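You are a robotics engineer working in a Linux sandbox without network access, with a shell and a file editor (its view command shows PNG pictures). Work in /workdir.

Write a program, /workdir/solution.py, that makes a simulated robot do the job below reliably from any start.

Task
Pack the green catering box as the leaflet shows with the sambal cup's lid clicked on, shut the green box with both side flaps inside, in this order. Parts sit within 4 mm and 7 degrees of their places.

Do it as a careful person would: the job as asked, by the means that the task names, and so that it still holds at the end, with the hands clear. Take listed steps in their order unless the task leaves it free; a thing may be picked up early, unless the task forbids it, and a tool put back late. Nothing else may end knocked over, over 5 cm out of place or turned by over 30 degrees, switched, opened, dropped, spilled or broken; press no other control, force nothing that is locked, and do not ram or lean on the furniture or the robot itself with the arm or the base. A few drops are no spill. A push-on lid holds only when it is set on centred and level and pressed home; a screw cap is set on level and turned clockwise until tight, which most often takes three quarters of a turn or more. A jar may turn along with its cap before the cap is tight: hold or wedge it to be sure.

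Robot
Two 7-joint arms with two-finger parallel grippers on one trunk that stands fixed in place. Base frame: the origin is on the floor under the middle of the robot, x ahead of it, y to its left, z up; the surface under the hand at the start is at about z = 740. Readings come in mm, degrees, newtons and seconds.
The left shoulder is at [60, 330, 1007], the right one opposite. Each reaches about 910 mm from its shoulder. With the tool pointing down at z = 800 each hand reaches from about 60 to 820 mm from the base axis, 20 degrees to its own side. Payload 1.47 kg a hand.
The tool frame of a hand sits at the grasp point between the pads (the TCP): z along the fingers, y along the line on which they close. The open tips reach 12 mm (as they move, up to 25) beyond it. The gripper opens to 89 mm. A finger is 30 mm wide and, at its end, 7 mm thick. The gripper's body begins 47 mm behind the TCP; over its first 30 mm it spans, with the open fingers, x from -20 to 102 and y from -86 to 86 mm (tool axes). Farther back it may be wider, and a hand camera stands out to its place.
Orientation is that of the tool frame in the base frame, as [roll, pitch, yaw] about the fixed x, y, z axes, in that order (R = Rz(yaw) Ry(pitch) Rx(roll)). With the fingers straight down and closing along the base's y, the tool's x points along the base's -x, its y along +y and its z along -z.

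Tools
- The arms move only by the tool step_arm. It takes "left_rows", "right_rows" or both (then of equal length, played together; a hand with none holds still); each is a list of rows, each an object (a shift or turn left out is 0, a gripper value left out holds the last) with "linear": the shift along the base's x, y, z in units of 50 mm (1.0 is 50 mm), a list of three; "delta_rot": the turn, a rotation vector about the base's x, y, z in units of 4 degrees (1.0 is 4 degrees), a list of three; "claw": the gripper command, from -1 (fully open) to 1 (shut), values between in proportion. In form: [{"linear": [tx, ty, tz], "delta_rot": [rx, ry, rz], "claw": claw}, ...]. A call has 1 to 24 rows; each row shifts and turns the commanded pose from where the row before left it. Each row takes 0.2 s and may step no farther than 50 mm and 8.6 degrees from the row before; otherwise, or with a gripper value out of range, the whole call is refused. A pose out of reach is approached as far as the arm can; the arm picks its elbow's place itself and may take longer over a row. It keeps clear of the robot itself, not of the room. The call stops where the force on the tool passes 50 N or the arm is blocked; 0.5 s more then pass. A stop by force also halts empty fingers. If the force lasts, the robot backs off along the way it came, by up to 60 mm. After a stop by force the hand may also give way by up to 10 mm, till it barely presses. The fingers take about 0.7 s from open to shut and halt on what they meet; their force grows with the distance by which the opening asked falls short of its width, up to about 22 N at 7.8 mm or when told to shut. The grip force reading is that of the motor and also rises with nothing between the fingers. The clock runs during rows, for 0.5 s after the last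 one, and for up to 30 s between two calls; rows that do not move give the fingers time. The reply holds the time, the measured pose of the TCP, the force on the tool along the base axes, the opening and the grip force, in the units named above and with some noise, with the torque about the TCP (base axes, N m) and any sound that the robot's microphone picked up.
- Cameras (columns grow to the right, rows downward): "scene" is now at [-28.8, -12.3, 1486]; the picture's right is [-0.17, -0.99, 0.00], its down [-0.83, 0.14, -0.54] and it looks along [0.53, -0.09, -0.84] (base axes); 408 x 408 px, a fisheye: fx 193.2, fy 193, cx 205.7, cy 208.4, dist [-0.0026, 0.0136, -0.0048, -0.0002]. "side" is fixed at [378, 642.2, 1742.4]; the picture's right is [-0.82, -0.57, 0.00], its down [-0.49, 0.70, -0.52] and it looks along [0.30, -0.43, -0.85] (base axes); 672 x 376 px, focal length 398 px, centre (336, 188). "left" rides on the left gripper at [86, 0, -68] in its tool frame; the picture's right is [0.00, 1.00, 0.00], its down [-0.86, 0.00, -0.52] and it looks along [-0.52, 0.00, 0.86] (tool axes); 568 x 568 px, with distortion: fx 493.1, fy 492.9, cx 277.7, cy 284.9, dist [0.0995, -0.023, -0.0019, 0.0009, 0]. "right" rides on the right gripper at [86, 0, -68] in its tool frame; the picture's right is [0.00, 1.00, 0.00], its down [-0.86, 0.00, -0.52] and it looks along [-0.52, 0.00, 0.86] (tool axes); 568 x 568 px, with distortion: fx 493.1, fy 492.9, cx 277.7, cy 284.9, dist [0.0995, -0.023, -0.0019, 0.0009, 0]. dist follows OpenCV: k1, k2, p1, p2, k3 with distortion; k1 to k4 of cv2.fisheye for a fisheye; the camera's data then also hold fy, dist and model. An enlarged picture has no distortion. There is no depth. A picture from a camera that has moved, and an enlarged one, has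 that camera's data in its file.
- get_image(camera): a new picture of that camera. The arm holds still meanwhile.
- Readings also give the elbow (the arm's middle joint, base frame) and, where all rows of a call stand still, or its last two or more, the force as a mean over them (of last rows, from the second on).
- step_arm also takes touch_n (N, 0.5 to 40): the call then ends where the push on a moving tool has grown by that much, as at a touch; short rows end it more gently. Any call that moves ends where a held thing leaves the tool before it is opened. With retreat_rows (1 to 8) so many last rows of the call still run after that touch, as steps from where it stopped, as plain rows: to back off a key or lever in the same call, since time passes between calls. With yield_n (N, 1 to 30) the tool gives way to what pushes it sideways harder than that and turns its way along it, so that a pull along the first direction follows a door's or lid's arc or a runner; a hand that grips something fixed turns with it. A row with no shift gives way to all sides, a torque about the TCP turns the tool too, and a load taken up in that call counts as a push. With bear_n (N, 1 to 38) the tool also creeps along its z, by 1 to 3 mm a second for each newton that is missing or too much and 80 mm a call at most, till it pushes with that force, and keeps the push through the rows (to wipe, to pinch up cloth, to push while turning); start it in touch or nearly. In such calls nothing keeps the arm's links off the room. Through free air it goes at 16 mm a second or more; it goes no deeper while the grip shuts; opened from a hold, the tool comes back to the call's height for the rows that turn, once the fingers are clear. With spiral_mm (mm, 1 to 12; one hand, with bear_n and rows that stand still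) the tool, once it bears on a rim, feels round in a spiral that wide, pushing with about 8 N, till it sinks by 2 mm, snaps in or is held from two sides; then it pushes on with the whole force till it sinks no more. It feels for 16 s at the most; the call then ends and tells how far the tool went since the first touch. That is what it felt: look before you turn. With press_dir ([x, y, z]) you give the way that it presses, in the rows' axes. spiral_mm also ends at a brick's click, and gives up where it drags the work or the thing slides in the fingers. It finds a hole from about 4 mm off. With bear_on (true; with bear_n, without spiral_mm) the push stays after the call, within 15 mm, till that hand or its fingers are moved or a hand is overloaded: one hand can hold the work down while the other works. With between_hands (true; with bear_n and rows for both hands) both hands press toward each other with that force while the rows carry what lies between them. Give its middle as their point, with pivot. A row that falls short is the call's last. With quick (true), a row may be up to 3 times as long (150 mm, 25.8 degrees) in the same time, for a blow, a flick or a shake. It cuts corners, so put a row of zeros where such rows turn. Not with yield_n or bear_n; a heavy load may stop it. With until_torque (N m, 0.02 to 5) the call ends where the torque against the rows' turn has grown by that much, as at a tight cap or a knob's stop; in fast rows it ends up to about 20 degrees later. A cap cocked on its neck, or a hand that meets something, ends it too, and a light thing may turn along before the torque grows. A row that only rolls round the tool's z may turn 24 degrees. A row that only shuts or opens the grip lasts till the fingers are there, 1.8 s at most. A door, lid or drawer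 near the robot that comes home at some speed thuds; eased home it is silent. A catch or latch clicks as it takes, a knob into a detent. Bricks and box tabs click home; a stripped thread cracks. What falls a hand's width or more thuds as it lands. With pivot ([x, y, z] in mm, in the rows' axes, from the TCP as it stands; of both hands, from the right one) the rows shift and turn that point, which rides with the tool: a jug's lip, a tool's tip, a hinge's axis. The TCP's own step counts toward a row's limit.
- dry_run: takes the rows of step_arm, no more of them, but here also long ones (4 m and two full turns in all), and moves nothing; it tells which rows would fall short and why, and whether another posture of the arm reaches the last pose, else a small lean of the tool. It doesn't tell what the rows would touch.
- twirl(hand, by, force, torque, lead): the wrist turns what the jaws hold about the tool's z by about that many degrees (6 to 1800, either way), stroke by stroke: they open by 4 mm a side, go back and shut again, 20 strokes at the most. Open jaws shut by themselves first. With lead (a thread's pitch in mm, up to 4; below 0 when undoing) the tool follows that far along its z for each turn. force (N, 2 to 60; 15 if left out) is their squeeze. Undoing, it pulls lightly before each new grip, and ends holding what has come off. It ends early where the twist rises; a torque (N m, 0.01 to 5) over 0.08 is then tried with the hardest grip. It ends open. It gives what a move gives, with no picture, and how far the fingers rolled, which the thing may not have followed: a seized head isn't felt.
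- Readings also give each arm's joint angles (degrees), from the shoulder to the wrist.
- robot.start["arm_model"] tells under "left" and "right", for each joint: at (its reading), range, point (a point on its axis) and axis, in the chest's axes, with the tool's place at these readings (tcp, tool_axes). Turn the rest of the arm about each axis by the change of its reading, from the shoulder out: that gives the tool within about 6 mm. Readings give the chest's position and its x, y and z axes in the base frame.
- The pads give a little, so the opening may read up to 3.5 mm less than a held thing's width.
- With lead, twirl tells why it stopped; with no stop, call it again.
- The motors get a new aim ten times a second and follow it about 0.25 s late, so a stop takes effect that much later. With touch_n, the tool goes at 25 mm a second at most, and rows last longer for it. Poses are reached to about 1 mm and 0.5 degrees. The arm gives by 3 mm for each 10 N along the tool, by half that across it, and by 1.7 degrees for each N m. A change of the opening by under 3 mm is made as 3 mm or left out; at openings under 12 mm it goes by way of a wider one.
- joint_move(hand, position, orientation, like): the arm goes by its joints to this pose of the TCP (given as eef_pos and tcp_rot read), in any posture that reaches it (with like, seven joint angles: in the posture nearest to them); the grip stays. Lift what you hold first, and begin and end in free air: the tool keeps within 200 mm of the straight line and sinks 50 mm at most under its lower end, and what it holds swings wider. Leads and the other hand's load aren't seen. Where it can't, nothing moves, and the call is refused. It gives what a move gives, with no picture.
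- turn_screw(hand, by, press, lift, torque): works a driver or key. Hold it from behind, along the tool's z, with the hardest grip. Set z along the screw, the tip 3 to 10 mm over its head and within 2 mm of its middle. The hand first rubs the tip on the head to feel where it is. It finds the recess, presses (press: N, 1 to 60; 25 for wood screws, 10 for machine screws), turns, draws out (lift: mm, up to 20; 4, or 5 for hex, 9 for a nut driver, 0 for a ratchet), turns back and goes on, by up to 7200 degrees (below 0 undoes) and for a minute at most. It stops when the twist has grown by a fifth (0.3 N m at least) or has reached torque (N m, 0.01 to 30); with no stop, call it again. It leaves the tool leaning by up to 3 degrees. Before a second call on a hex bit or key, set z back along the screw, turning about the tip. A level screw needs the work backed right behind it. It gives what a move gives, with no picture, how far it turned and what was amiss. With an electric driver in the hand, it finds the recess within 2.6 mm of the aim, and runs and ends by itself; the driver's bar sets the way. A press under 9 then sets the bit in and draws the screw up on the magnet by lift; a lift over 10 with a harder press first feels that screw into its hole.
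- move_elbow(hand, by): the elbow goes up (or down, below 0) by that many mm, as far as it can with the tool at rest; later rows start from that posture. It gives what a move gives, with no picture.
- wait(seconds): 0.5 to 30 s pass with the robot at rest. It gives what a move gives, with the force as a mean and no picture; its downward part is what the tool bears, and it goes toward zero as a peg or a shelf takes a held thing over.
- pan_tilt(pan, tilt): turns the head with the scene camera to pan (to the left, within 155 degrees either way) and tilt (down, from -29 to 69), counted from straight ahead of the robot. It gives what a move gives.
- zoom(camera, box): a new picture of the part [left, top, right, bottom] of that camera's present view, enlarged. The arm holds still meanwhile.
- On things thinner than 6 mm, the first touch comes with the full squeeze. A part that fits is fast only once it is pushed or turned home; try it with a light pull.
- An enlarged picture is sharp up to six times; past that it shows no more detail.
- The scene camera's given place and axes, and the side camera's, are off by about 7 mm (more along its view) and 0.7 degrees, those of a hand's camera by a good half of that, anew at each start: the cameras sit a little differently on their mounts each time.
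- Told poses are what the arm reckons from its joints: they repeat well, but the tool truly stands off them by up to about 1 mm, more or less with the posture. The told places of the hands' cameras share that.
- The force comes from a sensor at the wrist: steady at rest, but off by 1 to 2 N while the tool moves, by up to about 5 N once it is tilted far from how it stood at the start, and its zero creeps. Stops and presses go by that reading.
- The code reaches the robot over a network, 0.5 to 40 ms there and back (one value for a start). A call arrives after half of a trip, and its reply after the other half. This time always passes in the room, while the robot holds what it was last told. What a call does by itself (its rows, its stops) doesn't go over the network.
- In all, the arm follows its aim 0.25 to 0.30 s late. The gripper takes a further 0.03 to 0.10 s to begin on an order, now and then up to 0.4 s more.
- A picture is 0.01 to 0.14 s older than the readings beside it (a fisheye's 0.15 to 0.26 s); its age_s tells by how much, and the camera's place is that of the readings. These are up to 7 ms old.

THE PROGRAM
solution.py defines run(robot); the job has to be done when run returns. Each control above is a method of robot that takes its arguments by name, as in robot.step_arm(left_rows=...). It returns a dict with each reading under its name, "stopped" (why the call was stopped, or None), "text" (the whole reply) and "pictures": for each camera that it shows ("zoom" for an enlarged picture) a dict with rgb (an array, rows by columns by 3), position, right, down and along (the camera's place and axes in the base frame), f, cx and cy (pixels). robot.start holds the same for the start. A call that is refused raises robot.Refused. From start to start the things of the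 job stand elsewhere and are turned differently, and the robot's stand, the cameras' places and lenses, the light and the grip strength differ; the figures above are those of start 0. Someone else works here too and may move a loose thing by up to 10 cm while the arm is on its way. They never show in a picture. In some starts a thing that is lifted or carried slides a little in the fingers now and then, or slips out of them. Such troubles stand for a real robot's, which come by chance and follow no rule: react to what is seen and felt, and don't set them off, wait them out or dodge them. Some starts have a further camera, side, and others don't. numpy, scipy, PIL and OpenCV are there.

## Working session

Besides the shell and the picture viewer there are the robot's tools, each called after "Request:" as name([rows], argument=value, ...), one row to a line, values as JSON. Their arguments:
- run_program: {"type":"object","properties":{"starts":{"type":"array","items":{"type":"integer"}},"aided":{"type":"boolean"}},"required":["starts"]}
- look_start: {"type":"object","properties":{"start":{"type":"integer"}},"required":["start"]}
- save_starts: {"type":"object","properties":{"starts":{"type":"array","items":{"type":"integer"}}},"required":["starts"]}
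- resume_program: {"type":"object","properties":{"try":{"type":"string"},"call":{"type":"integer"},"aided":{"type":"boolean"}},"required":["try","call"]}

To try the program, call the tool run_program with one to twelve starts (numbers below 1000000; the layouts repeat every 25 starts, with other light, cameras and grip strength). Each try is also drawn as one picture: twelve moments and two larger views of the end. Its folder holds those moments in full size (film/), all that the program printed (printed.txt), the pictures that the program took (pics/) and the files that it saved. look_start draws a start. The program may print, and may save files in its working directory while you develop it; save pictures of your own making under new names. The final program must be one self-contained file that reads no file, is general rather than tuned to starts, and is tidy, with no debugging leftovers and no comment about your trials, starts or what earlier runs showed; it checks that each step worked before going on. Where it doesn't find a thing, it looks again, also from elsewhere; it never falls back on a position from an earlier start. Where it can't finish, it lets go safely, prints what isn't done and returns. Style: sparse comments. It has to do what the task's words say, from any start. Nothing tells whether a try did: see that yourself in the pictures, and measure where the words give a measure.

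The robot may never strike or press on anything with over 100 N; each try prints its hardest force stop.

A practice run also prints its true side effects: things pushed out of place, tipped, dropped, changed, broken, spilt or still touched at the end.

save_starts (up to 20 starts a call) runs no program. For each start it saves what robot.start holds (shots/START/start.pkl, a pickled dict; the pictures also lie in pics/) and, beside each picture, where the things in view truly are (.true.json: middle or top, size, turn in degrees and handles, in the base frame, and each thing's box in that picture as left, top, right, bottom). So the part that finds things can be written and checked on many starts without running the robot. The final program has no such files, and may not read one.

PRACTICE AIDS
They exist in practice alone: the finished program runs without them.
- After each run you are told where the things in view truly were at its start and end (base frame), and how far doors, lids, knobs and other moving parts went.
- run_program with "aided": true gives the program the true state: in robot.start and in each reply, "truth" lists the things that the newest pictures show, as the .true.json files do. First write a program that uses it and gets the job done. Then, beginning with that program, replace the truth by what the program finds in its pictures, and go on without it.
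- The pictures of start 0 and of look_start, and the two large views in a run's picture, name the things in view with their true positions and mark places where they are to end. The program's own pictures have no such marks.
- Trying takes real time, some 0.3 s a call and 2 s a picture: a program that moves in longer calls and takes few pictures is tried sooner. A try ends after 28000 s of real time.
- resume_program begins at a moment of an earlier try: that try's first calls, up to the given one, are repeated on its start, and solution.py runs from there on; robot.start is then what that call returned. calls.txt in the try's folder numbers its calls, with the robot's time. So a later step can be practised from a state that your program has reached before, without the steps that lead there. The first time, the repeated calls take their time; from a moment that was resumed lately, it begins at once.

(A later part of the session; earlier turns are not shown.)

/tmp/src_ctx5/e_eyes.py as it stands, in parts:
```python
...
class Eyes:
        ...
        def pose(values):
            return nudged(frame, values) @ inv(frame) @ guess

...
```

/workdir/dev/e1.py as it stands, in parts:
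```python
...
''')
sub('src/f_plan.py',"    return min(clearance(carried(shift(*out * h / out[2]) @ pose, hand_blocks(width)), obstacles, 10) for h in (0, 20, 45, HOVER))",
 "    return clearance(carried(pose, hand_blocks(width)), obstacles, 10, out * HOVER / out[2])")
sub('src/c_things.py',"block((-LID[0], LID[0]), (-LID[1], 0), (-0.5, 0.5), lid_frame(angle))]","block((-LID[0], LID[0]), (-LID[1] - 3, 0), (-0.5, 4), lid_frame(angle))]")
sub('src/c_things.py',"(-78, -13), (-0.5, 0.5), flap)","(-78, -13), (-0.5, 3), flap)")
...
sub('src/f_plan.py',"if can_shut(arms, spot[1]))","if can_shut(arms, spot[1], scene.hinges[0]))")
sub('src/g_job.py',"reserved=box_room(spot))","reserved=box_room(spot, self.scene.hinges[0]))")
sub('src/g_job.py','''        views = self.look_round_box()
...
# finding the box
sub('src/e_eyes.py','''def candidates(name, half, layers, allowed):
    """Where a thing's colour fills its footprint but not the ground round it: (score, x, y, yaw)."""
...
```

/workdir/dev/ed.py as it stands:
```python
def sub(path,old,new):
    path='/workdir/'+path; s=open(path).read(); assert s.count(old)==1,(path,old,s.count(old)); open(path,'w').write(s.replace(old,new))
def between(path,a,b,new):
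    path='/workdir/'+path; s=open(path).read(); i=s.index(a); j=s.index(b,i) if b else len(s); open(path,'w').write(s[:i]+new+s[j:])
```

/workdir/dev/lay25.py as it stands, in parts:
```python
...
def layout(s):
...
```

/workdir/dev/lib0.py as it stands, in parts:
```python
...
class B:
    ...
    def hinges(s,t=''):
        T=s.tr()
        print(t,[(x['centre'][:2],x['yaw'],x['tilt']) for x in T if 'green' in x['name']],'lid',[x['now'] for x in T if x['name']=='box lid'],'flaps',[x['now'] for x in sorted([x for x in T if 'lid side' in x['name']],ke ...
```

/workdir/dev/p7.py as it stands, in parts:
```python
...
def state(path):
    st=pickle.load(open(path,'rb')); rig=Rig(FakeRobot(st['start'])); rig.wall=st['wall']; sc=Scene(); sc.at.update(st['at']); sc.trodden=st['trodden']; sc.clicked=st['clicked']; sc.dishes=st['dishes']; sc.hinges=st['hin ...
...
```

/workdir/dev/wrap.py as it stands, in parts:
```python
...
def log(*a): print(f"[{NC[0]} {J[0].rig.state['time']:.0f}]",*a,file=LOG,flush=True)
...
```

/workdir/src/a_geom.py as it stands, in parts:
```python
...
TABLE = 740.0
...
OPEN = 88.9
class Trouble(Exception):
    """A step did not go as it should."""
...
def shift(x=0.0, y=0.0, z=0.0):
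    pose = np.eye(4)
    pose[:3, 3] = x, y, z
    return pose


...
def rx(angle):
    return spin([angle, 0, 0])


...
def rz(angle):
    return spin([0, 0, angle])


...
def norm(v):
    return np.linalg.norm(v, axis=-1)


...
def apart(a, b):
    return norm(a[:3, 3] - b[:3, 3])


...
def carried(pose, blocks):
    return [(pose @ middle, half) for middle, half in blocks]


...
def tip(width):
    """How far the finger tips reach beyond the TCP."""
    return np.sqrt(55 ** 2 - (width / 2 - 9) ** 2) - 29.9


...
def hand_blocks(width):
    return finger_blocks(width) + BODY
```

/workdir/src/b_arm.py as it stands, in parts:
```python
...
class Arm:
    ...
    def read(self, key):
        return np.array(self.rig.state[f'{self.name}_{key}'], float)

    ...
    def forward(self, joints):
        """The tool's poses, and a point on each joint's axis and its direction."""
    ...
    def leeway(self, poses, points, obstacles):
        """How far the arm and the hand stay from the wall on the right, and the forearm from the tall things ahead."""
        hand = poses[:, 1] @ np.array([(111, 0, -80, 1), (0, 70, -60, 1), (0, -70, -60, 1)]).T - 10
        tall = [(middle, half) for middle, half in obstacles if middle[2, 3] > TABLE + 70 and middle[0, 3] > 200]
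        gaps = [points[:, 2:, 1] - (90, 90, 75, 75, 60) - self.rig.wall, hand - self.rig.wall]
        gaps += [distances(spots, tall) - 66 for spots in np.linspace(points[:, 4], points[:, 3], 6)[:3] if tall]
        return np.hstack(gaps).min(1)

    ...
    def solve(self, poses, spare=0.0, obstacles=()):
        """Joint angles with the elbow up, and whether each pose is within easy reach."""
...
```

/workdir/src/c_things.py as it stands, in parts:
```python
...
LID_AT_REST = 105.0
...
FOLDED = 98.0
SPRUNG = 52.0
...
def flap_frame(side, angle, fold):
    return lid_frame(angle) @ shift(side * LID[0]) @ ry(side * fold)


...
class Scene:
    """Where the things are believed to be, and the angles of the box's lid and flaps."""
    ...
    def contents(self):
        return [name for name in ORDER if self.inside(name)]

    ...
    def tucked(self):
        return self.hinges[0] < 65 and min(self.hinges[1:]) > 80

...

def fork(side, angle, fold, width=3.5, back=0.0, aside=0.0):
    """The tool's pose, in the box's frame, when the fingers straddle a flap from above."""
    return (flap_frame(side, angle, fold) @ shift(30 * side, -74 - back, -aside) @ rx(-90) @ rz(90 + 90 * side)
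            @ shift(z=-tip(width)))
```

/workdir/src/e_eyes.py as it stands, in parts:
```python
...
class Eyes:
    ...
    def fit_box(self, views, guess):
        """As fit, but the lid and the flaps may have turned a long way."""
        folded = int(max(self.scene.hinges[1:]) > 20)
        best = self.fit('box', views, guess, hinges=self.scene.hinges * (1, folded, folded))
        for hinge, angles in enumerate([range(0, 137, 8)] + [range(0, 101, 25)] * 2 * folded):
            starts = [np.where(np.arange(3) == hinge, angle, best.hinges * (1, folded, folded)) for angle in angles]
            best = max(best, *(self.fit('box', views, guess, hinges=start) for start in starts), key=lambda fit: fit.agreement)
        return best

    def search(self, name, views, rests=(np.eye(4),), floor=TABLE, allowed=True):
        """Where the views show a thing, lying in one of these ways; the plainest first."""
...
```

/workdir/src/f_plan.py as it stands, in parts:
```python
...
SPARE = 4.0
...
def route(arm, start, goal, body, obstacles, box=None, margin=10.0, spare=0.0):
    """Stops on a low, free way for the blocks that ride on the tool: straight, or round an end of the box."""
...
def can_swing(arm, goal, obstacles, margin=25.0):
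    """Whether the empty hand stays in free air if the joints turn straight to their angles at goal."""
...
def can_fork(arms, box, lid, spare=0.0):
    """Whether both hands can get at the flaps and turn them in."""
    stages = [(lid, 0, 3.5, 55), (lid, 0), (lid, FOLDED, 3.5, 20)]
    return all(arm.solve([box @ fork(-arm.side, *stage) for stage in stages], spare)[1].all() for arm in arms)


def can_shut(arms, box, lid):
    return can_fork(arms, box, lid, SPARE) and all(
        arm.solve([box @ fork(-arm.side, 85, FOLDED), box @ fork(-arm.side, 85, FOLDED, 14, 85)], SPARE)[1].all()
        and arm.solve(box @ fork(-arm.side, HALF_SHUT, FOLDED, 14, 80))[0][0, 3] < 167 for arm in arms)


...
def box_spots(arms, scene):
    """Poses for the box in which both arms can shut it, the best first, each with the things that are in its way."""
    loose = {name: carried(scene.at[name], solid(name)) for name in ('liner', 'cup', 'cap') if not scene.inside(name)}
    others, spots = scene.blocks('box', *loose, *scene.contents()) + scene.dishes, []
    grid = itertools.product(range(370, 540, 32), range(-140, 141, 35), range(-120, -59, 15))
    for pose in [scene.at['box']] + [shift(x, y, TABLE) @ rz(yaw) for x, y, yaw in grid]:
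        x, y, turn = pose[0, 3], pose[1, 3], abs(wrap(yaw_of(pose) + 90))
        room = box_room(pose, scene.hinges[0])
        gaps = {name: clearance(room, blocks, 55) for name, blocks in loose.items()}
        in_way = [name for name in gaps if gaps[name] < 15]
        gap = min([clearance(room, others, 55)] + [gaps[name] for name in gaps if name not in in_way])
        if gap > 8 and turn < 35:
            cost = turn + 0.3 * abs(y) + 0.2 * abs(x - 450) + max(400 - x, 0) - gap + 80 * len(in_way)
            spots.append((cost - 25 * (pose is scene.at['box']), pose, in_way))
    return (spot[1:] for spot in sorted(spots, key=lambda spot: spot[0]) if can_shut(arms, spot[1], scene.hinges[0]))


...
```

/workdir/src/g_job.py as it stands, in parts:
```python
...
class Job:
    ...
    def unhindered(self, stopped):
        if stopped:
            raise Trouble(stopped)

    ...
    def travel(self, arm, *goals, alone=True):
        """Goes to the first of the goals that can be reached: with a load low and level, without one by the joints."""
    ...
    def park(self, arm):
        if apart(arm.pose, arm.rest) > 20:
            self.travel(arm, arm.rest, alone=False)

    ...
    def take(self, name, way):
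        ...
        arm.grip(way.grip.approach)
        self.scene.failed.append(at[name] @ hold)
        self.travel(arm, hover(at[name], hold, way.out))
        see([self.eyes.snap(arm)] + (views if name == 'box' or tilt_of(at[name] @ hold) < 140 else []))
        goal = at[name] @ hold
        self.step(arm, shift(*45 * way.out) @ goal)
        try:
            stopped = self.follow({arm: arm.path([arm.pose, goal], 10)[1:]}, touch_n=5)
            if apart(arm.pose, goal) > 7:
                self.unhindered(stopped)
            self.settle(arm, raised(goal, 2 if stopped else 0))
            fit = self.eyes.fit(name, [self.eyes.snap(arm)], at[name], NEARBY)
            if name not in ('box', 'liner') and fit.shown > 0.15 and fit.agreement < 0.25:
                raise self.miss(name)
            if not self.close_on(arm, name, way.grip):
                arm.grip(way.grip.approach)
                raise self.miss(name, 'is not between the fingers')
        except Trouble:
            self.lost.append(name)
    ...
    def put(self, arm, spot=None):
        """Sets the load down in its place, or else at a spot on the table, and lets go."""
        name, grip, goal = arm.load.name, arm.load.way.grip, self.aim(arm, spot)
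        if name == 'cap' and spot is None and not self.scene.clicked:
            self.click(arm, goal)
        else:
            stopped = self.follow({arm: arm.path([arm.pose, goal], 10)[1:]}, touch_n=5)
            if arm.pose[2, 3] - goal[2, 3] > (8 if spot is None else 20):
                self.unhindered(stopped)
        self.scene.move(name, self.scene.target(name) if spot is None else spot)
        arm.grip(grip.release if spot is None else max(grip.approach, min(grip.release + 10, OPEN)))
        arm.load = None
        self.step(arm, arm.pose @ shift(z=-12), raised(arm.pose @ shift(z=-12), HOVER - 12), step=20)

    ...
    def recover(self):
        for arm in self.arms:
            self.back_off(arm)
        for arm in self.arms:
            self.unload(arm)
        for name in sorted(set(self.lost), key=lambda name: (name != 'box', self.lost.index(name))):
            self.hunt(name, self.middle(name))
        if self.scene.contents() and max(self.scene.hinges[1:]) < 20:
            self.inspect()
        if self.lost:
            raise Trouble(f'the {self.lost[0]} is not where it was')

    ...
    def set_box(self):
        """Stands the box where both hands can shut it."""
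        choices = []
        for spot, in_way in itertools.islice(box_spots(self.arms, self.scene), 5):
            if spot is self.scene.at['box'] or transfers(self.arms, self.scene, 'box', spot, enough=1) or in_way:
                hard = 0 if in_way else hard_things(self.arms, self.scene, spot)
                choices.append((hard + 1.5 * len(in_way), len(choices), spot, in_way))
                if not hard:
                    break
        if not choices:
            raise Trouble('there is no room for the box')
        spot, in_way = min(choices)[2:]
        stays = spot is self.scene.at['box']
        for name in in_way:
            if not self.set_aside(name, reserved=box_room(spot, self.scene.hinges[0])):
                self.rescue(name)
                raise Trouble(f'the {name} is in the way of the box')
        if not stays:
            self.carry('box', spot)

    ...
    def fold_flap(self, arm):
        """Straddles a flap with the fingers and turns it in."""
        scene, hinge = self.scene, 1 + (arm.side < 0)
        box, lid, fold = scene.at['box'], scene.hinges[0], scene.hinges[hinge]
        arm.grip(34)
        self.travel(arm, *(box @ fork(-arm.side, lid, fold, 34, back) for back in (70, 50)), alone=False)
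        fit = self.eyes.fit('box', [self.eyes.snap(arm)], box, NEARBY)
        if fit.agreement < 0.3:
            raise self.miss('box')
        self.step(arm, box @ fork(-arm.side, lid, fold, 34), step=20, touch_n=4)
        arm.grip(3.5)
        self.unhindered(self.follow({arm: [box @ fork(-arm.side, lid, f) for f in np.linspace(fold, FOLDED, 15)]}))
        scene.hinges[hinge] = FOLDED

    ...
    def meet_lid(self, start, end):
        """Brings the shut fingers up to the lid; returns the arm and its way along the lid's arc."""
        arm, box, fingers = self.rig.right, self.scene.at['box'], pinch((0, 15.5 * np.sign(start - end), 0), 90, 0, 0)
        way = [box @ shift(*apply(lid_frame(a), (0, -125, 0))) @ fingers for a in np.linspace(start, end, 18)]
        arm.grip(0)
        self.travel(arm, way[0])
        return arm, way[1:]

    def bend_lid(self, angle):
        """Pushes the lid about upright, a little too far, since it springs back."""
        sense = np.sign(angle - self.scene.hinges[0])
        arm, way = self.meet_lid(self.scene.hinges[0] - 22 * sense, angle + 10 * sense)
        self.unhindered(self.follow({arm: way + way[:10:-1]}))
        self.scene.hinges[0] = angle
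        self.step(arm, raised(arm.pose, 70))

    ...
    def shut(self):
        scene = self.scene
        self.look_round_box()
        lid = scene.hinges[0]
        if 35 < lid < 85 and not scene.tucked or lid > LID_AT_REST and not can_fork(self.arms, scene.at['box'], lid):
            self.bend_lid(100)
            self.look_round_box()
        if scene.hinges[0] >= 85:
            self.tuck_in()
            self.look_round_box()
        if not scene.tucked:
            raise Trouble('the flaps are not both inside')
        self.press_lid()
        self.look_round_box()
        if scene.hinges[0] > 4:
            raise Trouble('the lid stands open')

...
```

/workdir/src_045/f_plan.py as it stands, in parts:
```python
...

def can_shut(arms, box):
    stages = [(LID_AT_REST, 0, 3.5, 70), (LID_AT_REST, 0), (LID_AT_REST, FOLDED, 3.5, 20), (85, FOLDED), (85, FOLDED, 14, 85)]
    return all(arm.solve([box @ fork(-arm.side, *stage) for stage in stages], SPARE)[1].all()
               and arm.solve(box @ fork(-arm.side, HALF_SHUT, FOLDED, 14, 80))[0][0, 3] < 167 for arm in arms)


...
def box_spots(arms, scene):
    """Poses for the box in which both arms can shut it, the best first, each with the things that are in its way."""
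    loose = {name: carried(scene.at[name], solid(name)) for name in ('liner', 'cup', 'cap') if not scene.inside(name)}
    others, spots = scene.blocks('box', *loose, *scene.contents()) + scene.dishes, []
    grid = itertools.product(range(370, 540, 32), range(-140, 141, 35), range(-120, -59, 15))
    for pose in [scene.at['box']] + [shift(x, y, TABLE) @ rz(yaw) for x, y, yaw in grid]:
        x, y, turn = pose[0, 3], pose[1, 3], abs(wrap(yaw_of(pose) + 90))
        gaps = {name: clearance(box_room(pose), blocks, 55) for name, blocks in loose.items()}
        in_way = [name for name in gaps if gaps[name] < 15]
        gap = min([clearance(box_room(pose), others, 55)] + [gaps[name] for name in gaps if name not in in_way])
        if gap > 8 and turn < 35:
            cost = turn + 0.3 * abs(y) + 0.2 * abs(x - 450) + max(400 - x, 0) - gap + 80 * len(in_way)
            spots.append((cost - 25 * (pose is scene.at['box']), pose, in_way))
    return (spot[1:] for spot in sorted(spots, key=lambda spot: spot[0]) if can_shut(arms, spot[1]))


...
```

```bash
cd /workdir; for s in 62 70 52 58; do echo == $s; grep -A400 "\] shut" runs/055_start$s/log.txt | grep -vE "fit box \[[0-9]+\] |TEXT|grip|creep|fit [a-z]{3,9} \[[0-9]+, [0-9]+\]" | awk '/fit box/{ if($0!="") {n++; split($0,a,"] "); match($0,/\] 0\.[0-9]+/); v=substr($0,RSTART+2,4); if(v>best){best=v; line=$0} } next} {if(line){print "   best of",n,line; line=""; best=0;n=0} print}' | sed -E 's/  +/ /g' | head -16 | cut -c1-150; done
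```

```text
== 62
[550 800] shut
[550 800] look_round_box
 best of 19 [563 821] fit box [119, 120, 121, 122, 123, 124] 0.93 moved 0.3 err [ 0.5 -0.3 -0.5] 0.1 [107.9 0.7 0.2]
[563 821] tuck_in
[589 871] unfork
[595 884] look_round_box
 best of 29 [610 908] fit box [127, 128, 129, 130, 131, 132] 0.90 moved 0.4 err [ 0.3 0.4 -0.5] 0.0 [46.3 92. 92. ]
[610 908] TROUBLE in shut the flaps are not both inside
[610 908] recover
[610 908] unload left
[610 908] unload right
[610 908] shut
[610 908] look_round_box
 best of 29 [623 939] fit box [133, 134, 135, 136, 137, 138] 0.89 moved 0.2 err [ 0.4 0.5 -0.5] 0.1 [46.2 75. 92. ]
[623 939] bend_lid
[632 964] look_round_box
== 70
[592 886] shut
[592 886] look_round_box
 best of 19 [607 913] fit box [142, 143, 144, 145, 146, 147] 0.90 moved 0.4 err [ 0.9 -0.4 -0.5] -0.4 [107.8 0.7 0. ]
[607 913] tuck_in
[632 964] unfork
[638 978] look_round_box
 best of 29 [653 1003] fit box [150, 151, 152, 153, 154, 155] 0.91 moved 1.6 err [-0. -0.2 -0.5] -0.6 [46. 92. 92.]
[653 1003] TROUBLE in shut the flaps are not both inside
[653 1003] recover
[653 1003] unload left
[653 1003] unload right
[653 1003] shut
[653 1003] look_round_box
 best of 29 [667 1036] fit box [156, 157, 158, 159, 160, 161] 0.85 moved 0.1 err [ 0.1 -0.3 -0.5] -0.6 [46.1 92. 75. ]
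[667 1036] bend_lid
[674 1059] look_round_box
== 52
[525 735] shut
[525 735] look_round_box
 best of 19 [538 755] fit box [105, 106, 107, 108, 109, 110] 0.83 moved 0.4 err [-0.2 -0.2 -0.5] -0.2 [107.8 0.4 0.9]
[538 755] tuck_in
[565 810] unfork
[571 822] look_round_box
 best of 29 [586 846] fit box [113, 114, 115, 116, 117, 118] 0.83 moved 0.4 err [ 0.1 0.7 -0.5] -0.1 [48.8 92. 92. ]
[586 846] TROUBLE in shut the flaps are not both inside
[586 846] recover
[586 846] unload left
[586 846] unload right
[586 846] shut
[586 846] look_round_box
 best of 29 [599 879] fit box [119, 120, 121, 122, 123, 124] 0.87 moved 0.2 err [ 0.3 0.6 -0.5] -0.1 [ 48.9 75. 100. ]
[599 879] press_lid
[609 902] look_round_box
== 58
[541 775] shut
[541 775] look_round_box
 best of 19 [555 799] fit box [113, 114, 115, 116, 117, 118] 0.86 moved 0.1 err [ 0.5 -0.7 -0.5] -0.3 [127.4 0.7 -0.6]
[555 799] bend_lid
[562 818] look_round_box
 best of 19 [576 841] fit box [119, 120, 121, 122, 123, 124] 0.84 moved 0.1 err [ 0.6 -0.7 -0.5] -0.4 [106.3 0.9 0.1]
[576 841] tuck_in
[603 895] unfork
[609 908] look_round_box
 best of 29 [624 933] fit box [127, 128, 129, 130, 131, 132] 0.89 moved 1.8 err [ 0.4 -0.1 -0.5] -0.6 [45.6 92. 92. ]
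[624 933] TROUBLE in shut the flaps are not both inside
[624 933] recover
[624 933] unload left
[624 933] unload right
[624 933] shut
[624 933] look_round_box
```

```bash
cd /workdir && cat > dev/sh.sh <<'EOF'
#!/bin/bash
# sh.sh run start from-pattern n : compact log with runs of box fits merged
grep -m1 -A3000 -E "$3" /workdir/runs/$1_start$2/log.txt | grep -vE "fit box \[[0-9]+\] |TEXT step_arm (left|right)_mean|grip|fit [a-z]{3,9} \[[0-9]+, [0-9]+\]|\] (unload|recover)" | awk '/fit box/{ n++; match($0,/\] 0\.[0-9]+/); v=substr($0,RSTART+2,4); if(v>best){best=v; line=$0} next} {if(line){print "   best of",n,line; line=""; best=0;n=0} print}' | sed -E 's/  +/ /g; s/\[[0-9]+, [0-9, ]+\] //' | head -${4:-30} | cut -c1-${W:-140}
EOF
chmod +x dev/sh.sh; dev/sh.sh 055 62 "bend_lid" 22; echo; dev/sh.sh 055 41 "bend_lid" 44; echo;  dev/sh.sh 055 66 "bend_lid" 12; awk '$1>=623 && $1<=632' runs/055_start62/trace.txt | cut -c1-150
```

```text
[623 939] bend_lid
[632 964] look_round_box
 best of 29 [646 987] fit box 0.82 moved 0.4 err [ 0.4 0.1 -0.5] 0.0 [-2.5 68.5 67.8]
[646 987] TROUBLE in shut the flaps are not both inside
[646 987] shut
[646 987] look_round_box
 best of 29 [659 1014] fit box 0.94 moved 0.1 err [ 0.4 0. -0.5] 0.0 [131.1 56. 56.5]
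[659 1014] bend_lid
[665 1035] look_round_box
 best of 29 [679 1059] fit box 0.95 moved 0.2 err [ 0.5 0.1 -0.5] 0.0 [130.9 55.9 56.4]
[679 1059] tuck_in
[681 1070] NOWAY left [ 428.7 -18.6 1085.8] l[51,2,6,101,-32,78,95] r[-8,-18,2,103,14,96,85] [620.6 122.1 940.3] 2
[681 1070] NOWAY left [ 428.7 -18.6 1085.8] l[51,2,6,101,-32,78,95] r[-8,-18,2,103,14,96,85] [620.6 122.1 940.3] 2
[681 1070] unfork
[683 1075] TROUBLE in tuck_in the left hand has no free way
[683 1075] TROUBLE in shut the left hand has no free way
[683 1075] shut
[683 1075] look_round_box
 best of 29 [697 1097] fit box 0.93 moved 0.1 err [ 0.5 0.1 -0.5] 0.0 [130.9 55.8 56.3]
[697 1097] bend_lid
[703 1119] look_round_box
 best of 29 [717 1142] fit box 0.94 moved 0.2 err [ 0.3 0.1 -0.5] 0.0 [130.8 55.4 56.1]

[514 765] bend_lid
[521 783] shut
[521 783] look_round_box
 best of 19 [535 806] fit box 0.75 moved 0.2 err [-0.1 -0.7 -0.5] 0.5 [127.3 -1. -0.3]
[535 806] bend_lid
[541 825] look_round_box
 best of 19 [555 848] fit box 0.77 moved 0.1 err [-0.1 -0.6 -0.5] 0.5 [105.6 -0.2 0.9]
[555 848] tuck_in
[557 856] NOWAY left [ 461.3 -20.3 1086. ] l[47,7,8,95,-33,79,94] r[-8,-18,1,103,13,96,85] [635.7 101.7 958.9] 2
[557 856] NOWAY left [ 461.3 -20.3 1086. ] l[47,7,8,95,-33,79,94] r[-8,-18,1,103,13,96,85] [635.7 101.7 958.9] 2
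[557 856] unfork
[559 861] TROUBLE in tuck_in the left hand has no free way
[559 861] TROUBLE in shut the left hand has no free way
[559 861] inspect
[563 871] shut
[563 871] look_round_box
 best of 19 [577 894] fit box 0.77 moved 2.7 err [ 0.1 -0.6 -0.5] 0.5 [105.7 -0.1 0.6]
[577 894] tuck_in
[579 903] NOWAY left [ 461.3 -18.1 1085.6] l[48,6,7,95,-33,79,94] r[-7,-18,1,103,13,96,85] [635.8 101.4 958.9] 2
[579 903] NOWAY left [ 461.3 -18.1 1085.6] l[48,6,7,95,-33,79,94] r[-7,-18,1,103,13,96,85] [635.8 101.4 958.9] 2
[579 903] unfork
[581 908] TROUBLE in tuck_in the left hand has no free way
[581 908] TROUBLE in shut the left hand has no free way
[581 908] inspect
[585 917] shut
[585 917] look_round_box
 best of 19 [599 941] fit box 0.76 moved 2.6 err [-0.1 -0.6 -0.5] 0.5 [105.6 -0.4 0.8]
[599 941] tuck_in
[601 949] NOWAY left [ 461.2 -17.5 1085.7] l[47,6,8,96,-33,79,94] r[-7,-18,1,103,13,96,85] [635.8 101.7 958.9] 2
[601 949] NOWAY left [ 461.2 -17.5 1085.7] l[47,6,8,96,-33,79,94] r[-7,-18,1,103,13,96,85] [635.8 101.7 958.9] 2
[601 949] unfork
[603 954] TROUBLE in tuck_in the left hand has no free way
[603 954] TROUBLE in shut the left hand has no free way
[603 954] inspect
[607 964] shut
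[607 964] look_round_box
 best of 19 [621 987] fit box 0.76 moved 2.9 err [-0. -0.6 -0.5] 0.5 [105.7 -0.2 0.4]
[621 987] tuck_in
[623 996] NOWAY left [ 461.7 -18. 1085.3] l[47,6,7,95,-32,79,94] r[-5,-18,0,102,13,96,86] [635.9 101.5 958.9] 2
[623 996] NOWAY left [ 461.7 -18. 1085.3] l[47,6,7,95,-32,79,94] r[-5,-18,0,102,13,96,86] [635.9 101.5 958.9] 2
[623 996] unfork
[625 1000] TROUBLE in tuck_in the left hand has no free way
[625 1000] TROUBLE in shut the left hand has no free way
[625 1000] inspect

[648 952] bend_lid
[652 967] TEXT step_arm heard: thud
[656 971] shut
[656 971] look_round_box
 best of 19 [670 994] fit box 0.89 moved 0.3 err [-0.3 0.6 -0.5] -0.5 [ 0.4 -0.9 0.2]
[670 994] TROUBLE in shut the flaps are not both inside
[670 994] inspect
[674 1005] TROUBLE in recover the drumstick is not where it was
[674 1005] hunt drumstick
[678 1013] search drumstick 2 0.00 
[680 1014] search drumstick 3 0.00 
[682 1018] search drumstick 4 0.00 
624 shut/bend_lid step_ 1 8.2s r [ 429.8 -310.9 1167.1] [-7, -18, 1, 103, 13, 96, 85] w0.0 g20.0 F[ 0.1 -0.5 -0.4]
625 shut/bend_lid joint 0 2.0s l [ 429.9  311.4 1166.9] [-6, -18, 0, 103, 13, 96, 86] w88.8 g0.0 F[ 0.4 -0.3 -0.2]
626 shut/bend_lid step_ 11 2.8s r [408.6 -78.1 945.8] [13, -5, 21, 125, 5, 61, 53] w0.0 g19.8 F[ 0.2 -0.9 -0.4]
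627 shut/bend_lid joint 0 1.2s r [408.7 -78.5 945.9] [24, -5, 10, 126, 4, 61, 54] w0.0 g20.0 F[ 0.8 -0.6 -0.3]
628 shut/bend_lid step_ 5 1.5s r [401.9   0.  872.1] [29, 8, 15, 124, -3, 48, 45] w0.0 g20.4 F[-0.1 -0.2 -0.6]
629 shut/bend_lid joint 0 1.0s r [401.5   0.4 872. ] [40, 8, 4, 124, -1, 48, 44] w0.0 g19.7 F[ 0.4 -0.3 -0.1]
630 shut/bend_lid step_ 24 5.4s r [505.1   1.2 945.5] [38, 17, -1, 98, 0, 64, 36] w0.0 g19.9 F[ 0.1 -0.4 -0.7]
631 shut/bend_lid step_ 1 0.7s r [505.4   1.1 945.5] [38, 17, -1, 98, 0, 65, 36] w0.0 g19.8 F[ 0.1 -0.6 -0.8]
632 shut/bend_lid step_ 4 1.4s r [ 505.     0.8 1016.3] [38, 15, -1, 89, 0, 75, 36] w0.0 g19.1 F[ 0.1 -0.2 -0.5]
```

```bash
cd /workdir && cat dev/q2.py; export OMP_NUM_THREADS=1 OPENBLAS_NUM_THREADS=1; timeout 200 python3 dev/q2.py runs/055_start41/noway_557.pkl; dev/sh.sh 055 43 "STOP" 50 | grep -v "search\|held"
```

```text
exec(open('/workdir/dev/env.py').read())
import pickle
d=pickle.load(open(sys.argv[1],'rb')); st=pickle.load(open(sorted(__import__('glob').glob(os.path.dirname(sys.argv[1])+'/state_*.pkl'))[0],'rb'))
rig=Rig(FakeRobot(st['start'])); rig.state.update(d['state']); rig.wall=d['wall']
sc=Scene(); vars(sc).update(d['scene']); arm=getattr(rig,d['arm']); g=d['goals'][0]
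print('hinges',sc.hinges,'box',sc.at['box'][:3,3],yaw_of(sc.at['box']),'arm',arm.pose[:3,3],arm.width,'other',arm.other.pose[:3,3],arm.other.width)
print('goal',g[:3,3],g[:3,2],arm.solve(g),arm.solve(g,-4)[1])
body=carried(g,hand_blocks(arm.width))
for n in sc.at: 
    c=clearance(body,carried(sc.at[n],sc.shape(n)))
    if c<40: print(n,c)
print('room',[round(clearance(body,[b])) for b in sc.obstacles(*sc.at)],'other',clearance(body,carried(arm.other.pose,hand_blocks(OPEN))))
print('trodden',np.array(sc.trodden)[np.array(sc.trodden)[:,0]>730].round())
hinges [105.6  -0.2   0.9] box [493.5   0.2 740. ] -103.52045463939453 arm [ 461.3  -20.3 1086. ] 33.6 other [ 429.9 -311.2 1167.2] 88.8
goal [635.7 101.7 958.9] [-0.3  0.1 -1. ] (array([[ 20.8,  56.4,   0. ,  31.3,   2.1, 107.8, -82.6]]), array([False])) [ True]
box 14.983017615995522
room [80, 80, 80, 80, 80, 80, 80, 80, 80] other 80.0
trodden []
[63 108] STOP step_arm stopped in row 6 (right hand): the force on the tool changed by as much as was asked; the commanded pose now lies on 
[67 111] fit liner [22] 0.68 moved 1.6 err [-3. -1.2 0. ] 0.6 
[68 112] took right 180/12 cost 28 width 2.1 force 16.2
[68 112] bring right
[80 132] put right
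[82 134] BEFORE line[ 1. 1. -0.5]0 tilt 0 box [434.0, 2.0, 769.0] -90.0 line[ 1. 1. -0.5]0 lid -9.7 hand r 180/12
[85 136] AFTER line[ 1. 1. -0.5]0 tilt 0 box [434.0, 2.0, 769.0] -90.0 line[ 1. 1. -0.5]0 lid -9.7 hand r 180/12
[86 138] inspect
[91 145] ALL line[ 1. 1. -0.5]0
[91 145] RESULT line[ 1. 1. -0.5]0 believed [1.6 0.3] l[-6,-18,0,102,13,96,85] r[42,-19,1,153,-9,15,14]
[91 145] pack drumstick
[91 145] take drumstick
[94 153] fit drumstick [29] 0.95 moved 0.1 err [-1.1 1.6 0. ] -0.0 
[97 157] fit drumstick [30] 0.77 moved 1.4 err [0.1 0.9 0. ] -0.1 
[103 165] fit drumstick [31] 0.47 moved 0.6 err [0.4 0.5 0. ] -0.1 
[105 167] took left 0/0 cost 57 width 38.4 force 5.7
[105 167] bring left
[107 169] fit drumstick [32] 0.71 moved 1.3 err [0.1 0.9 0.3] 0.9 
[112 178] fit drumstick [33] 0.51 moved 2.5 err [ 1.3 -1.5 3.4] -2.8 
[112 178] fit drumstick [33] 0.36 moved 1.9 err [ 0.9 -0.5 1.8] -4.3 
[114 180] fit drumstick [34] 0.51 moved 2.7 err [ 1.2 -1.2 3.9] -2.7 
[114 180] fit drumstick [34] 0.37 moved 2.1 err [1. 0. 2.2] -4.3 
[116 182] put left
[118 184] BEFORE drum[ 3.1 -1.5 13.5]2 tilt 4 box [434.0, 2.0, 769.0] -90.0 line[ 1. 2. -0.5]0 lid -9.7 hand l 0/0
[121 187] AFTER drum[ 1.1 2.5 -0.5]3 tilt 0 box [434.0, 2.0, 769.0] -90.0 line[ 1. 1. -0.5]0 lid -9.7 hand l 0/0
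[122 189] inspect
[127 196] slide drumstick
[136 210] creep 0.9 True 5 [-0.3 0.2 -3.2] [-0.5 0. 2.7] 
[138 214] inspect
[143 222] ALL line[ 1. 1. -0.5]0 drum[ 0.1 1.5 -0.5]3
[143 222] RESULT drum[ 0.1 1.5 -0.5]3 believed [1.2 2.6] l[42,-19,1,153,-9,16,13] r[-6,-18,0,103,13,96,86]
[143 222] pack rice
[143 222] take rice
[147 227] fit rice [41] 0.96 moved 2.8 err [ 1.2 -0.6 -0. ] 0.4 
[150 230] fit rice [42] 0.79 moved 1.3 err [ 0.4 0.3 -0. ] 0.3 
[151 231] MOVED rice [652.0, 316.0, 764.0] -> [658.0, 263.0, 764.0] -77.0 0 pack/take
[152 233] STOP step_arm stopped in row 5 (left hand): the force on the tool changed by as much as was asked; the commanded pose now lies on 
[153 235] TROUBLE in take stopped in row 5 (left hand): the force on the tool changed by as much as was asked; the commanded pose now lies o
[153 235] TROUBLE in pack stopped in row 5 (left hand): the force on the tool changed by as much as was asked; the commanded pose now lies o
[154 236] hunt rice
[168 260] LOCATE rice 0.87 tilt 0 true 0 err [ 0.3 0.3 -0. ] in False
```

```bash
cd /workdir && W=200 dev/sh.sh 055 43 "pack cup" 50 | grep -v "held\|0.00 $"; tail -12 runs/055_start43/trace.txt | cut -c1-150
```

```text
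[231 353] pack cup
[231 353] take cup
[234 359] fit cup [63] 0.94 moved 0.9 err [2.4 0.7 0. ] 
[237 362] fit cup [64] 0.76 moved 2.3 err [ 3.3 -1.6 0. ] 
[243 369] fit cup [65] 0.55 moved 3.0 err [1.8 1. 0. ] 
[244 370] took right 180/0 cost 8 width 39.7 force 5.0
[244 370] bring right
[249 377] SLIP cup ['pack', 'bring'] from [ 586.3 -384.6 740. ] at [ 410.8 -144.2 811.5] lies [317.0, -187.0, 759.0] 65.0 tilt 85 [729.0, 788.0] box [434.4 1.8]
[249 377] TROUBLE in bring the cup slipped out of the fingers
[249 377] TROUBLE in pack the cup slipped out of the fingers
[250 378] hunt cup
[262 392] search cup 2 0.54 err [-0.6 -3.4 0.1] 
[270 409] LOCATE cup 0.89 tilt 85 true 85 err [ 1.6 0.2 -0.3] in False
[270 409] inspect
[274 418] pack cup
[274 418] set_aside cup
[274 418] rescue cup
[274 418] RESCUE cup 1s left cost 93 pick 160/-20 place 30/58 tilt 7 at [ 358.4 -180.9 750.5] w 40/60 out [0. 0. 1.]
[274 418] take cup
[277 427] fit cup [75] 0.91 moved 0.8 err [-1.1 0.1 -0.3] 
[280 433] fit cup [76] 0.71 moved 2.1 err [ 0. 1.7 -0.3] 
[286 440] fit cup [77] 0.79 moved 0.5 err [ 0.6 1.6 -0.3] 
[287 441] took left 0/65 cost 93 width 38.4 force 4.0
[287 441] bring left
[295 457] TEXT step_arm left hand out of reach, approached as far as the arm can: row 8 (row 8: the arm would meet the other arm; short by 14.0 mm and 5.0 degrees)
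[301 462] put left
[303 463] BEFORE cup[193.6 -42.5 44.5] tilt 9 box [434.0, 2.0, 769.0] -90.0 line[ 1. 1. -0.5]0 lid -10.0 hand l 0/65
[306 465] AFTER cup[203.6 -46.5 -4.5] tilt 0 box [434.0, 2.0, 769.0] -90.0 line[ 1. 1. -0.5]0 lid -10.0 hand l 0/65
[307 466] hunt cup
[307 466] TROUBLE in hunt the cup was not found
[307 466] TROUBLE in rescue the cup was not found
[307 466] TROUBLE in pack the cup was not found
[308 474] inspect
[308 474] TROUBLE in inspect joint_move was refused: it found no way there; nothing moved
[308 474] TROUBLE in recover joint_move was refused: it found no way there; nothing moved
[309 476] inspect
[309 476] TROUBLE in inspect joint_move was refused: it found no way there; nothing moved
[309 476] TROUBLE in recover joint_move was refused: it found no way there; nothing moved
[310 477] inspect
[310 477] TROUBLE in inspect joint_move was refused: it found no way there; nothing moved
[310 477] TROUBLE in recover joint_move was refused: it found no way there; nothing moved
[311 478] inspect
[311 478] TROUBLE in inspect joint_move was refused: it found no way there; nothing moved
[311 478] TROUBLE in recover joint_move was refused: it found no way there; nothing moved
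[312 480] inspect
[312 480] TROUBLE in inspect joint_move was refused: it found no way there; nothing moved
301 rescue/bring step_ 3 0.8s l [ 348.1 -201.9  809.1] [58, 56, 33, 80, -77, 94, 138] w38.4 g4.1 F[-1.5 -0.5 -0.1]
302 rescue/put step_ 7 0.7s l [ 347.4 -201.6  807.8] [58, 56, 33, 79, -77, 95, 138] w38.4 g4.2 F[-1.4 -0.5  0. ]
304 rescue/put step_ 1 1.1s l [ 347.5 -201.6  807.8] [58, 56, 33, 79, -77, 95, 138] w60.1 g0.0 F[-1.4 -0.6  0. ]
305 rescue/put wait 0 1.0s
307 rescue/put step_ 7 0.9s l [ 347.4 -201.6  807.7] [58, 56, 33, 79, -77, 95, 138] w60.1 g0.1 F[-1.3 -0.6  0.3]
308 recover step_ 5 8.2s l [ 347.4 -201.6  807.7] [58, 56, 33, 79, -77, 95, 138] w60.1 g0.1 F[-1.3 -0.6  0.2]
309 recover step_ 5 1.4s l [ 347.4 -201.6  807.7] [58, 56, 33, 79, -77, 95, 138] w60.1 g0.0 F[-1.2 -0.5  0.1]
310 recover step_ 5 1.4s l [ 347.4 -201.6  807.7] [58, 56, 33, 79, -77, 95, 138] w60.1 g0.1 F[-1.3 -0.5  0.2]
311 recover step_ 5 1.3s l [ 347.5 -201.6  807.7] [58, 56, 33, 79, -77, 95, 138] w60.1 g0.0 F[-1.4 -0.5  0.3]
312 recover step_ 5 1.4s l [ 347.4 -201.6  807.7] [58, 56, 33, 79, -77, 95, 138] w60.1 g0.0 F[-1.1 -0.6  0.3]
313 recover step_ 5 1.4s l [ 347.4 -201.6  807.7] [58, 56, 33, 79, -77, 95, 138] w60.1 g0.2 F[-1.  -0.6  0. ]
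314  step_ 5 1.3s l [ 347.4 -201.6  807.7] [58, 56, 33, 79, -77, 95, 138] w60.1 g0.0 F[-0.8 -0.4  0.1]
```

```bash
cd /workdir && python3 - <<'EOF'
exec(open('dev/ed.py').read())
between('src/c_things.py','def fork(',None,'''def fork(side, angle, fold, width=3.5, back=0.0, aside=0.0, out=0.0):
    """The tool's pose, in the box's frame, when the fingers straddle a flap from above."""
    return (flap_frame(side, angle, fold) @ shift((30 + out) * side, -74 - back, -aside) @ rx(-90) @ rz(90 + 90 * side)
            @ shift(z=-tip(width)))
''')
sub('src/f_plan.py',"stages = [(lid, 0, 3.5, 55), (lid, 0), (lid, FOLDED, 3.5, 20)]","stages = [(lid, 0, 34, 35, 0, 45), (lid, 0, 3.5, 20), (lid, FOLDED, 3.5, 20)]")
sub('src/g_job.py',"self.travel(arm, *(box @ fork(-arm.side, lid, fold, 34, back) for back in (70, 50)), alone=False)",
 "self.travel(arm, *(box @ fork(-arm.side, lid, fold, 34, back, out=out) for back, out in ((70, 0), (35, 45))), alone=False)")
sub('src/g_job.py','''self.scene.hinges[0]
        try:
            self.fold_flap(left)''','''self.scene.hinges[0]
        for arm in self.arms:
            self.park(arm)
        try:
            self.fold_flap(left)''')
sub('src/e_eyes.py',"[range(0, 101, 25)] * 2 * folded","[(0, 26, SPRUNG, FOLDED)] * 2 * folded")
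sub('src/c_things.py',"self.hinges[0] < 65 and min(self.hinges[1:]) > 80","self.hinges[0] < 65 and min(self.hinges[1:]) > 72")
sub('src/g_job.py','''        sense = np.sign(angle - self.scene.hinges[0])
        arm, way = self.meet_lid(self.scene.hinges[0] - 22 * sense, angle + 10 * sense)
''','''        lid = self.scene.hinges[0]
        arm, way = self.meet_lid(*((lid + 22, angle - 10) if lid > angle else (lid - 22, angle)))
''')
sub('src/g_job.py','"""Pushes the lid about upright, a little too far, since it springs back."""','"""Pushes the lid about upright; from behind a little too far, since it springs back."""')
sub('src/g_job.py',"if 35 < lid < 85 and not scene.tucked or","if 55 < lid < 85 and not scene.tucked or")
sub('src/g_job.py',"if self.scene.contents() and max(self.scene.hinges[1:]) < 20:","if self.scene.contents() and self.scene.hinges[0] > 85 and max(self.scene.hinges[1:]) < 20:")
sub('src/g_job.py','''            if arm.pose[2, 3] - goal[2, 3] > (8 if spot is None else 20):
                self.unhindered(stopped)
''','''            if apart(arm.pose, goal) > (8 if spot is None else 20):
                raise Trouble(stopped or f'the {name} cannot be brought down there')
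''')
sub('src/g_job.py','''            if apart(arm.pose, goal) > 7:
                self.unhindered(stopped)
''','''            if apart(arm.pose, goal) > 7:
                raise Trouble(stopped or f'the fingers cannot get to the {name}')
''')
EOF
cat > dev/q5.py <<'EOF'
exec(open('/workdir/dev/env.py').read()); exec(open('/workdir/dev/lay25.py').read())
rig,sc=layout(18); a=rig.left
j=np.array([[58, 56, 33, 79, -77, 95, 138.]]); P,pts,_=a.forward(j); print(P[0,:3,3],pts[0].round(),a.other.pivots[:3].round(),norm(pts[0]-a.other.pivots[1]).round())
sc=Scene(); n=0; bad=0
for x,y,yaw in itertools.product(range(370,540,32),range(-140,141,35),range(-120,-59,15)):
    box=shift(x,y,TABLE)@rz(yaw)
    if not can_shut(rig.arms,box,105): continue
    n+=1; res=[]
    for lid in (107,110):
        sc.at['box']=box; sc.hinges[:]=lid,0,0
        if not can_fork(rig.arms,box,lid): res.append('B'); continue
        for arm in rig.arms:
            other=arm.other.rest if arm is rig.left else box@fork(-1,lid,FOLDED,12,aside=4.25)
            if arm is rig.right: sc.hinges[1]=FOLDED
            obstacles=sc.obstacles()+carried(other,hand_blocks(OPEN)); goals=np.array([box@fork(-arm.side,lid,0,34,b,out=o) for b,o in((70,0),(35,45))])
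            rig.state[arm.name+'_joint angles']=arm.solve(arm.rest)[0][0]; rig.state[arm.name+'_grip_width']=34
            ok='-'
            for (m,sp),k in itertools.product(((10,0),(4,-4)),np.nonzero(arm.solve(goals)[1])[0]):
                if can_swing(arm,goals[k],obstacles): ok=f's{k}'; break
                if route(arm,arm.rest,goals[k],hand_blocks(34),obstacles,None,m,sp): ok=f'r{k}'+'!'*(m<10); break
            res.append(ok)
    if any(r not in('s0','r0') for r in res): print((x,y,yaw),*res,end='; ')
print(n)
EOF
export OMP_NUM_THREADS=1 OPENBLAS_NUM_THREADS=1; timeout 500 python3 dev/q5.py
```

```text
[ 352.  -198.2  809.1] [[  60.  330. 1007.]
 [  60.  330. 1007.]
 [ 189.  124. 1171.]
 [ 177.   88. 1134.]
 [ 171. -232.  990.]
 [ 171. -232.  990.]
 [ 239. -255.  890.]] [[  60. -330. 1007.]
 [  60. -330. 1007.]
 [  78. -530. 1220.]] [660. 660. 500. 453. 149. 149. 227.]
(402, -105, -120) s1 r0 B; (402, -70, -120) s1 r0 B; (402, -35, -120) r0 r0 s1 r0; (402, 35, -60) r0 r0 r0 s1; (402, 70, -60) r0 s1 B; (402, 105, -60) r0 s1 B; (434, -70, -120) B B; (434, -70, -105) r0 r0 s1 r0; (434, -35, -120) s1 r0 B; (434, -35, -60) r0 r0 r0 s1; (434, 35, -120) r0 r0 s1 r0; (434, 35, -60) r0 s1 B; (434, 70, -75) r0 r0 r0 s1; (434, 70, -60) B B; (466, -105, -105) B B; (466, -105, -60) r0 r0 r0 s1; (466, -70, -105) s1 r0 B; (466, -70, -60) r0 r0 B; (466, -35, -105) s1 r0 s1 r0; (466, -35, -60) r0 s1 B; (466, 0, -120) B B; (466, 0, -105) r0 r0 s1 r0; (466, 0, -75) r0 r0 r0 s1; (466, 0, -60) B B; (466, 35, -120) s1 r0 B; (466, 35, -75) r0 s1 r0 s1; (466, 70, -120) r0 r0 B; (466, 70, -75) r0 s1 B; (466, 105, -120) r0 r0 s1 r0; (466, 105, -75) B B; (498, -140, -90) B B; (498, -140, -75) r0 r0 r0 s1; (498, -140, -60) r0 s1 B; (498, -105, -90) s1 r0 B; (498, -105, -60) B B; (498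, -70, -90) r0 r0 s1 r0; (498, -70, -75) r0 r0 r0 s1; (498, -35, -105) B B; (498, -35, -90) r0 r0 s1 r0; (498, -35, -75) r0 s1 B; (498, 0, -105) s1 r0 B; (498, 0, -75) r0 s1 B; (498, 35, -105) s1 r0 B; (498, 35, -90) r0 r0 r0 s1; (498, 35, -75) B B; (498, 70, -105) r0 r0 s1 r0; (498, 70, -90) r0 r0 r0 s1; (498, 105, -120) B B; (498, 105, -90) r0 s1 B; (498, 140, -120) s1 r0 B; (498, 140, -105) r0 r0 s1 r0; (498, 140, -90) B B; (530, -140, -75) r0 s1 B; (530, -105, -75) B B; (530, -70, -90) s1 r0 B; (530, -70, -75) B B; (530, -35, -90) s1 r0 B; (530, 0, -90) s1 s1 s1 s1; (530, 35, -90) r0 s1 B; (530, 70, -105) B B; (530, 70, -90) r0 s1 B; (530, 105, -105) B B; (530, 140, -105) s1 r0 B; 96
```

```bash
cd /workdir && python3 - <<'EOF'
exec(open('dev/ed.py').read())
sub('src/b_arm.py','''        """How far the arm and the hand stay from the wall on the right, and the forearm from the tall things ahead."""
''','''        """How far the arm stays from the wall on the right, from the other shoulder and from the tall things ahead."""
''')
sub('src/b_arm.py',"self.rig.wall, hand - self.rig.wall]\n","self.rig.wall, hand - self.rig.wall,\n                norm(points[:, 4:] - self.other.pivots[0]) - 220]\n")
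sub('src/f_plan.py','''def can_shut(arms, box, lid):
    return can_fork(arms, box, lid, SPARE) and all(''','''def can_shut(arms, box):
    return can_fork(arms, box, LID_AT_REST + 4, SPARE) and all(''')
sub('src/f_plan.py',"if can_shut(arms, spot[1], scene.hinges[0]))","if can_shut(arms, spot[1]))")
EOF
sed -i 's/can_shut(rig.arms,box,105)/can_shut(rig.arms,box)/' dev/q5.py
export OMP_NUM_THREADS=1 OPENBLAS_NUM_THREADS=1
(timeout 560 python3 dev/p3.py 0 2 4 6 8 10 12 14 16 18 20 22 24 > /tmp/p3a.txt 2>&1 &
timeout 560 python3 dev/p3.py 1 3 5 7 9 11 13 15 17 19 21 23 > /tmp/p3b.txt 2>&1; wait); cat /tmp/p3a.txt /tmp/p3b.txt | sort -n | sed -E 's/ (box|lin|dru|ric|cup|cap|tof|tem|cuc):[lr][0-9]+\/-?[0-9]+\b//g' | tr '\n' ';'
for f in runs/055*/log.txt; do python3 - $f <<'EOF'
import sys,re
L=open(sys.argv[1]).read().split('\n'); out=[]
for i,l in enumerate(L):
    if re.search(r'\] click',l):
        n=lambda s:int(s[1:].split()[0])
        a=next((k for k in L[i:i+4] if 'creep 1 ' in k),None); b=next((k for k in L[i:i+8] if 'creep 1.5' in k or 'TROUBLE' in k),None)
        took=[k for k in L[:i] if 'took' in k][-1].split('took')[1].split('cost')[0]
        if a and b:
            m=re.search(r'creep 1.5 \w+ (\d+)',b)
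            out.append(took+(f"{n(b)-int(m[1])-n(a)}" if m else 'FAIL'))
if out: print(sys.argv[1][5:-8],*out,end=' | ')
EOF
done
```

```text
0 box [402   0] -90 n1 h0 ;1 box [466  35] -90 n1 h0 ;2 box [370   0] -90 n5 h1  h38 12s;3 box [466   0] -75 n1 h0  dru:l0/-19c70;4 box [402   0] -90 n5 h1  lin:NONE;5 box [434   0] -90 n1 h0 ['liner'] lin:NONE;6 box [466   0] -90 n1 h0 ;7 box [434   0] -90 n1 h0 ;8 box [434 -35] -90 n1 h0 ;9 box [434 -35] -90 n1 h0 ;10 box [466   0] -75 n5 h0 ['liner'] lin:l270/-12c72;11 box [466   0] -105 n2 h0 ;12 box [466   0] -90 n1 h0 ;13 box [434  35] -75 n1 h0 ['liner'] h76 7s;14 box [434 -35] -90 n5 h1  cuc:NONE;15 box [434 -35] -90 n3 h0 ;16 box [498 -35] -90 n1 h0 ;17 box [434 -70] -105 n1 h0  dru:l0/0c71 h69 11s h38 h23 6s;18 box [434   0] -90 n1 h0 ;19 box [434  35] -90 n2 h0 ;20 box [434 -35] -105 n1 h0  h83 9s 4s;21 box [466  35] -90 n1 h0 ;22 box [498   0] -90 n4 h0 ['liner'];23 box [402   0] -90 n5 h1 ;24 box [402   0] -90 n1 h0  h28;055_start41  right 120/0 24 | 055_start52  left 0/0 62 | 055_start56  right 120/0 37 | 055_start58  right 180/32 17 | 055_start62  right 120/0 22 | 055_start66  right 180/0 15 | 055_start70  right 120/0 21 | 
```

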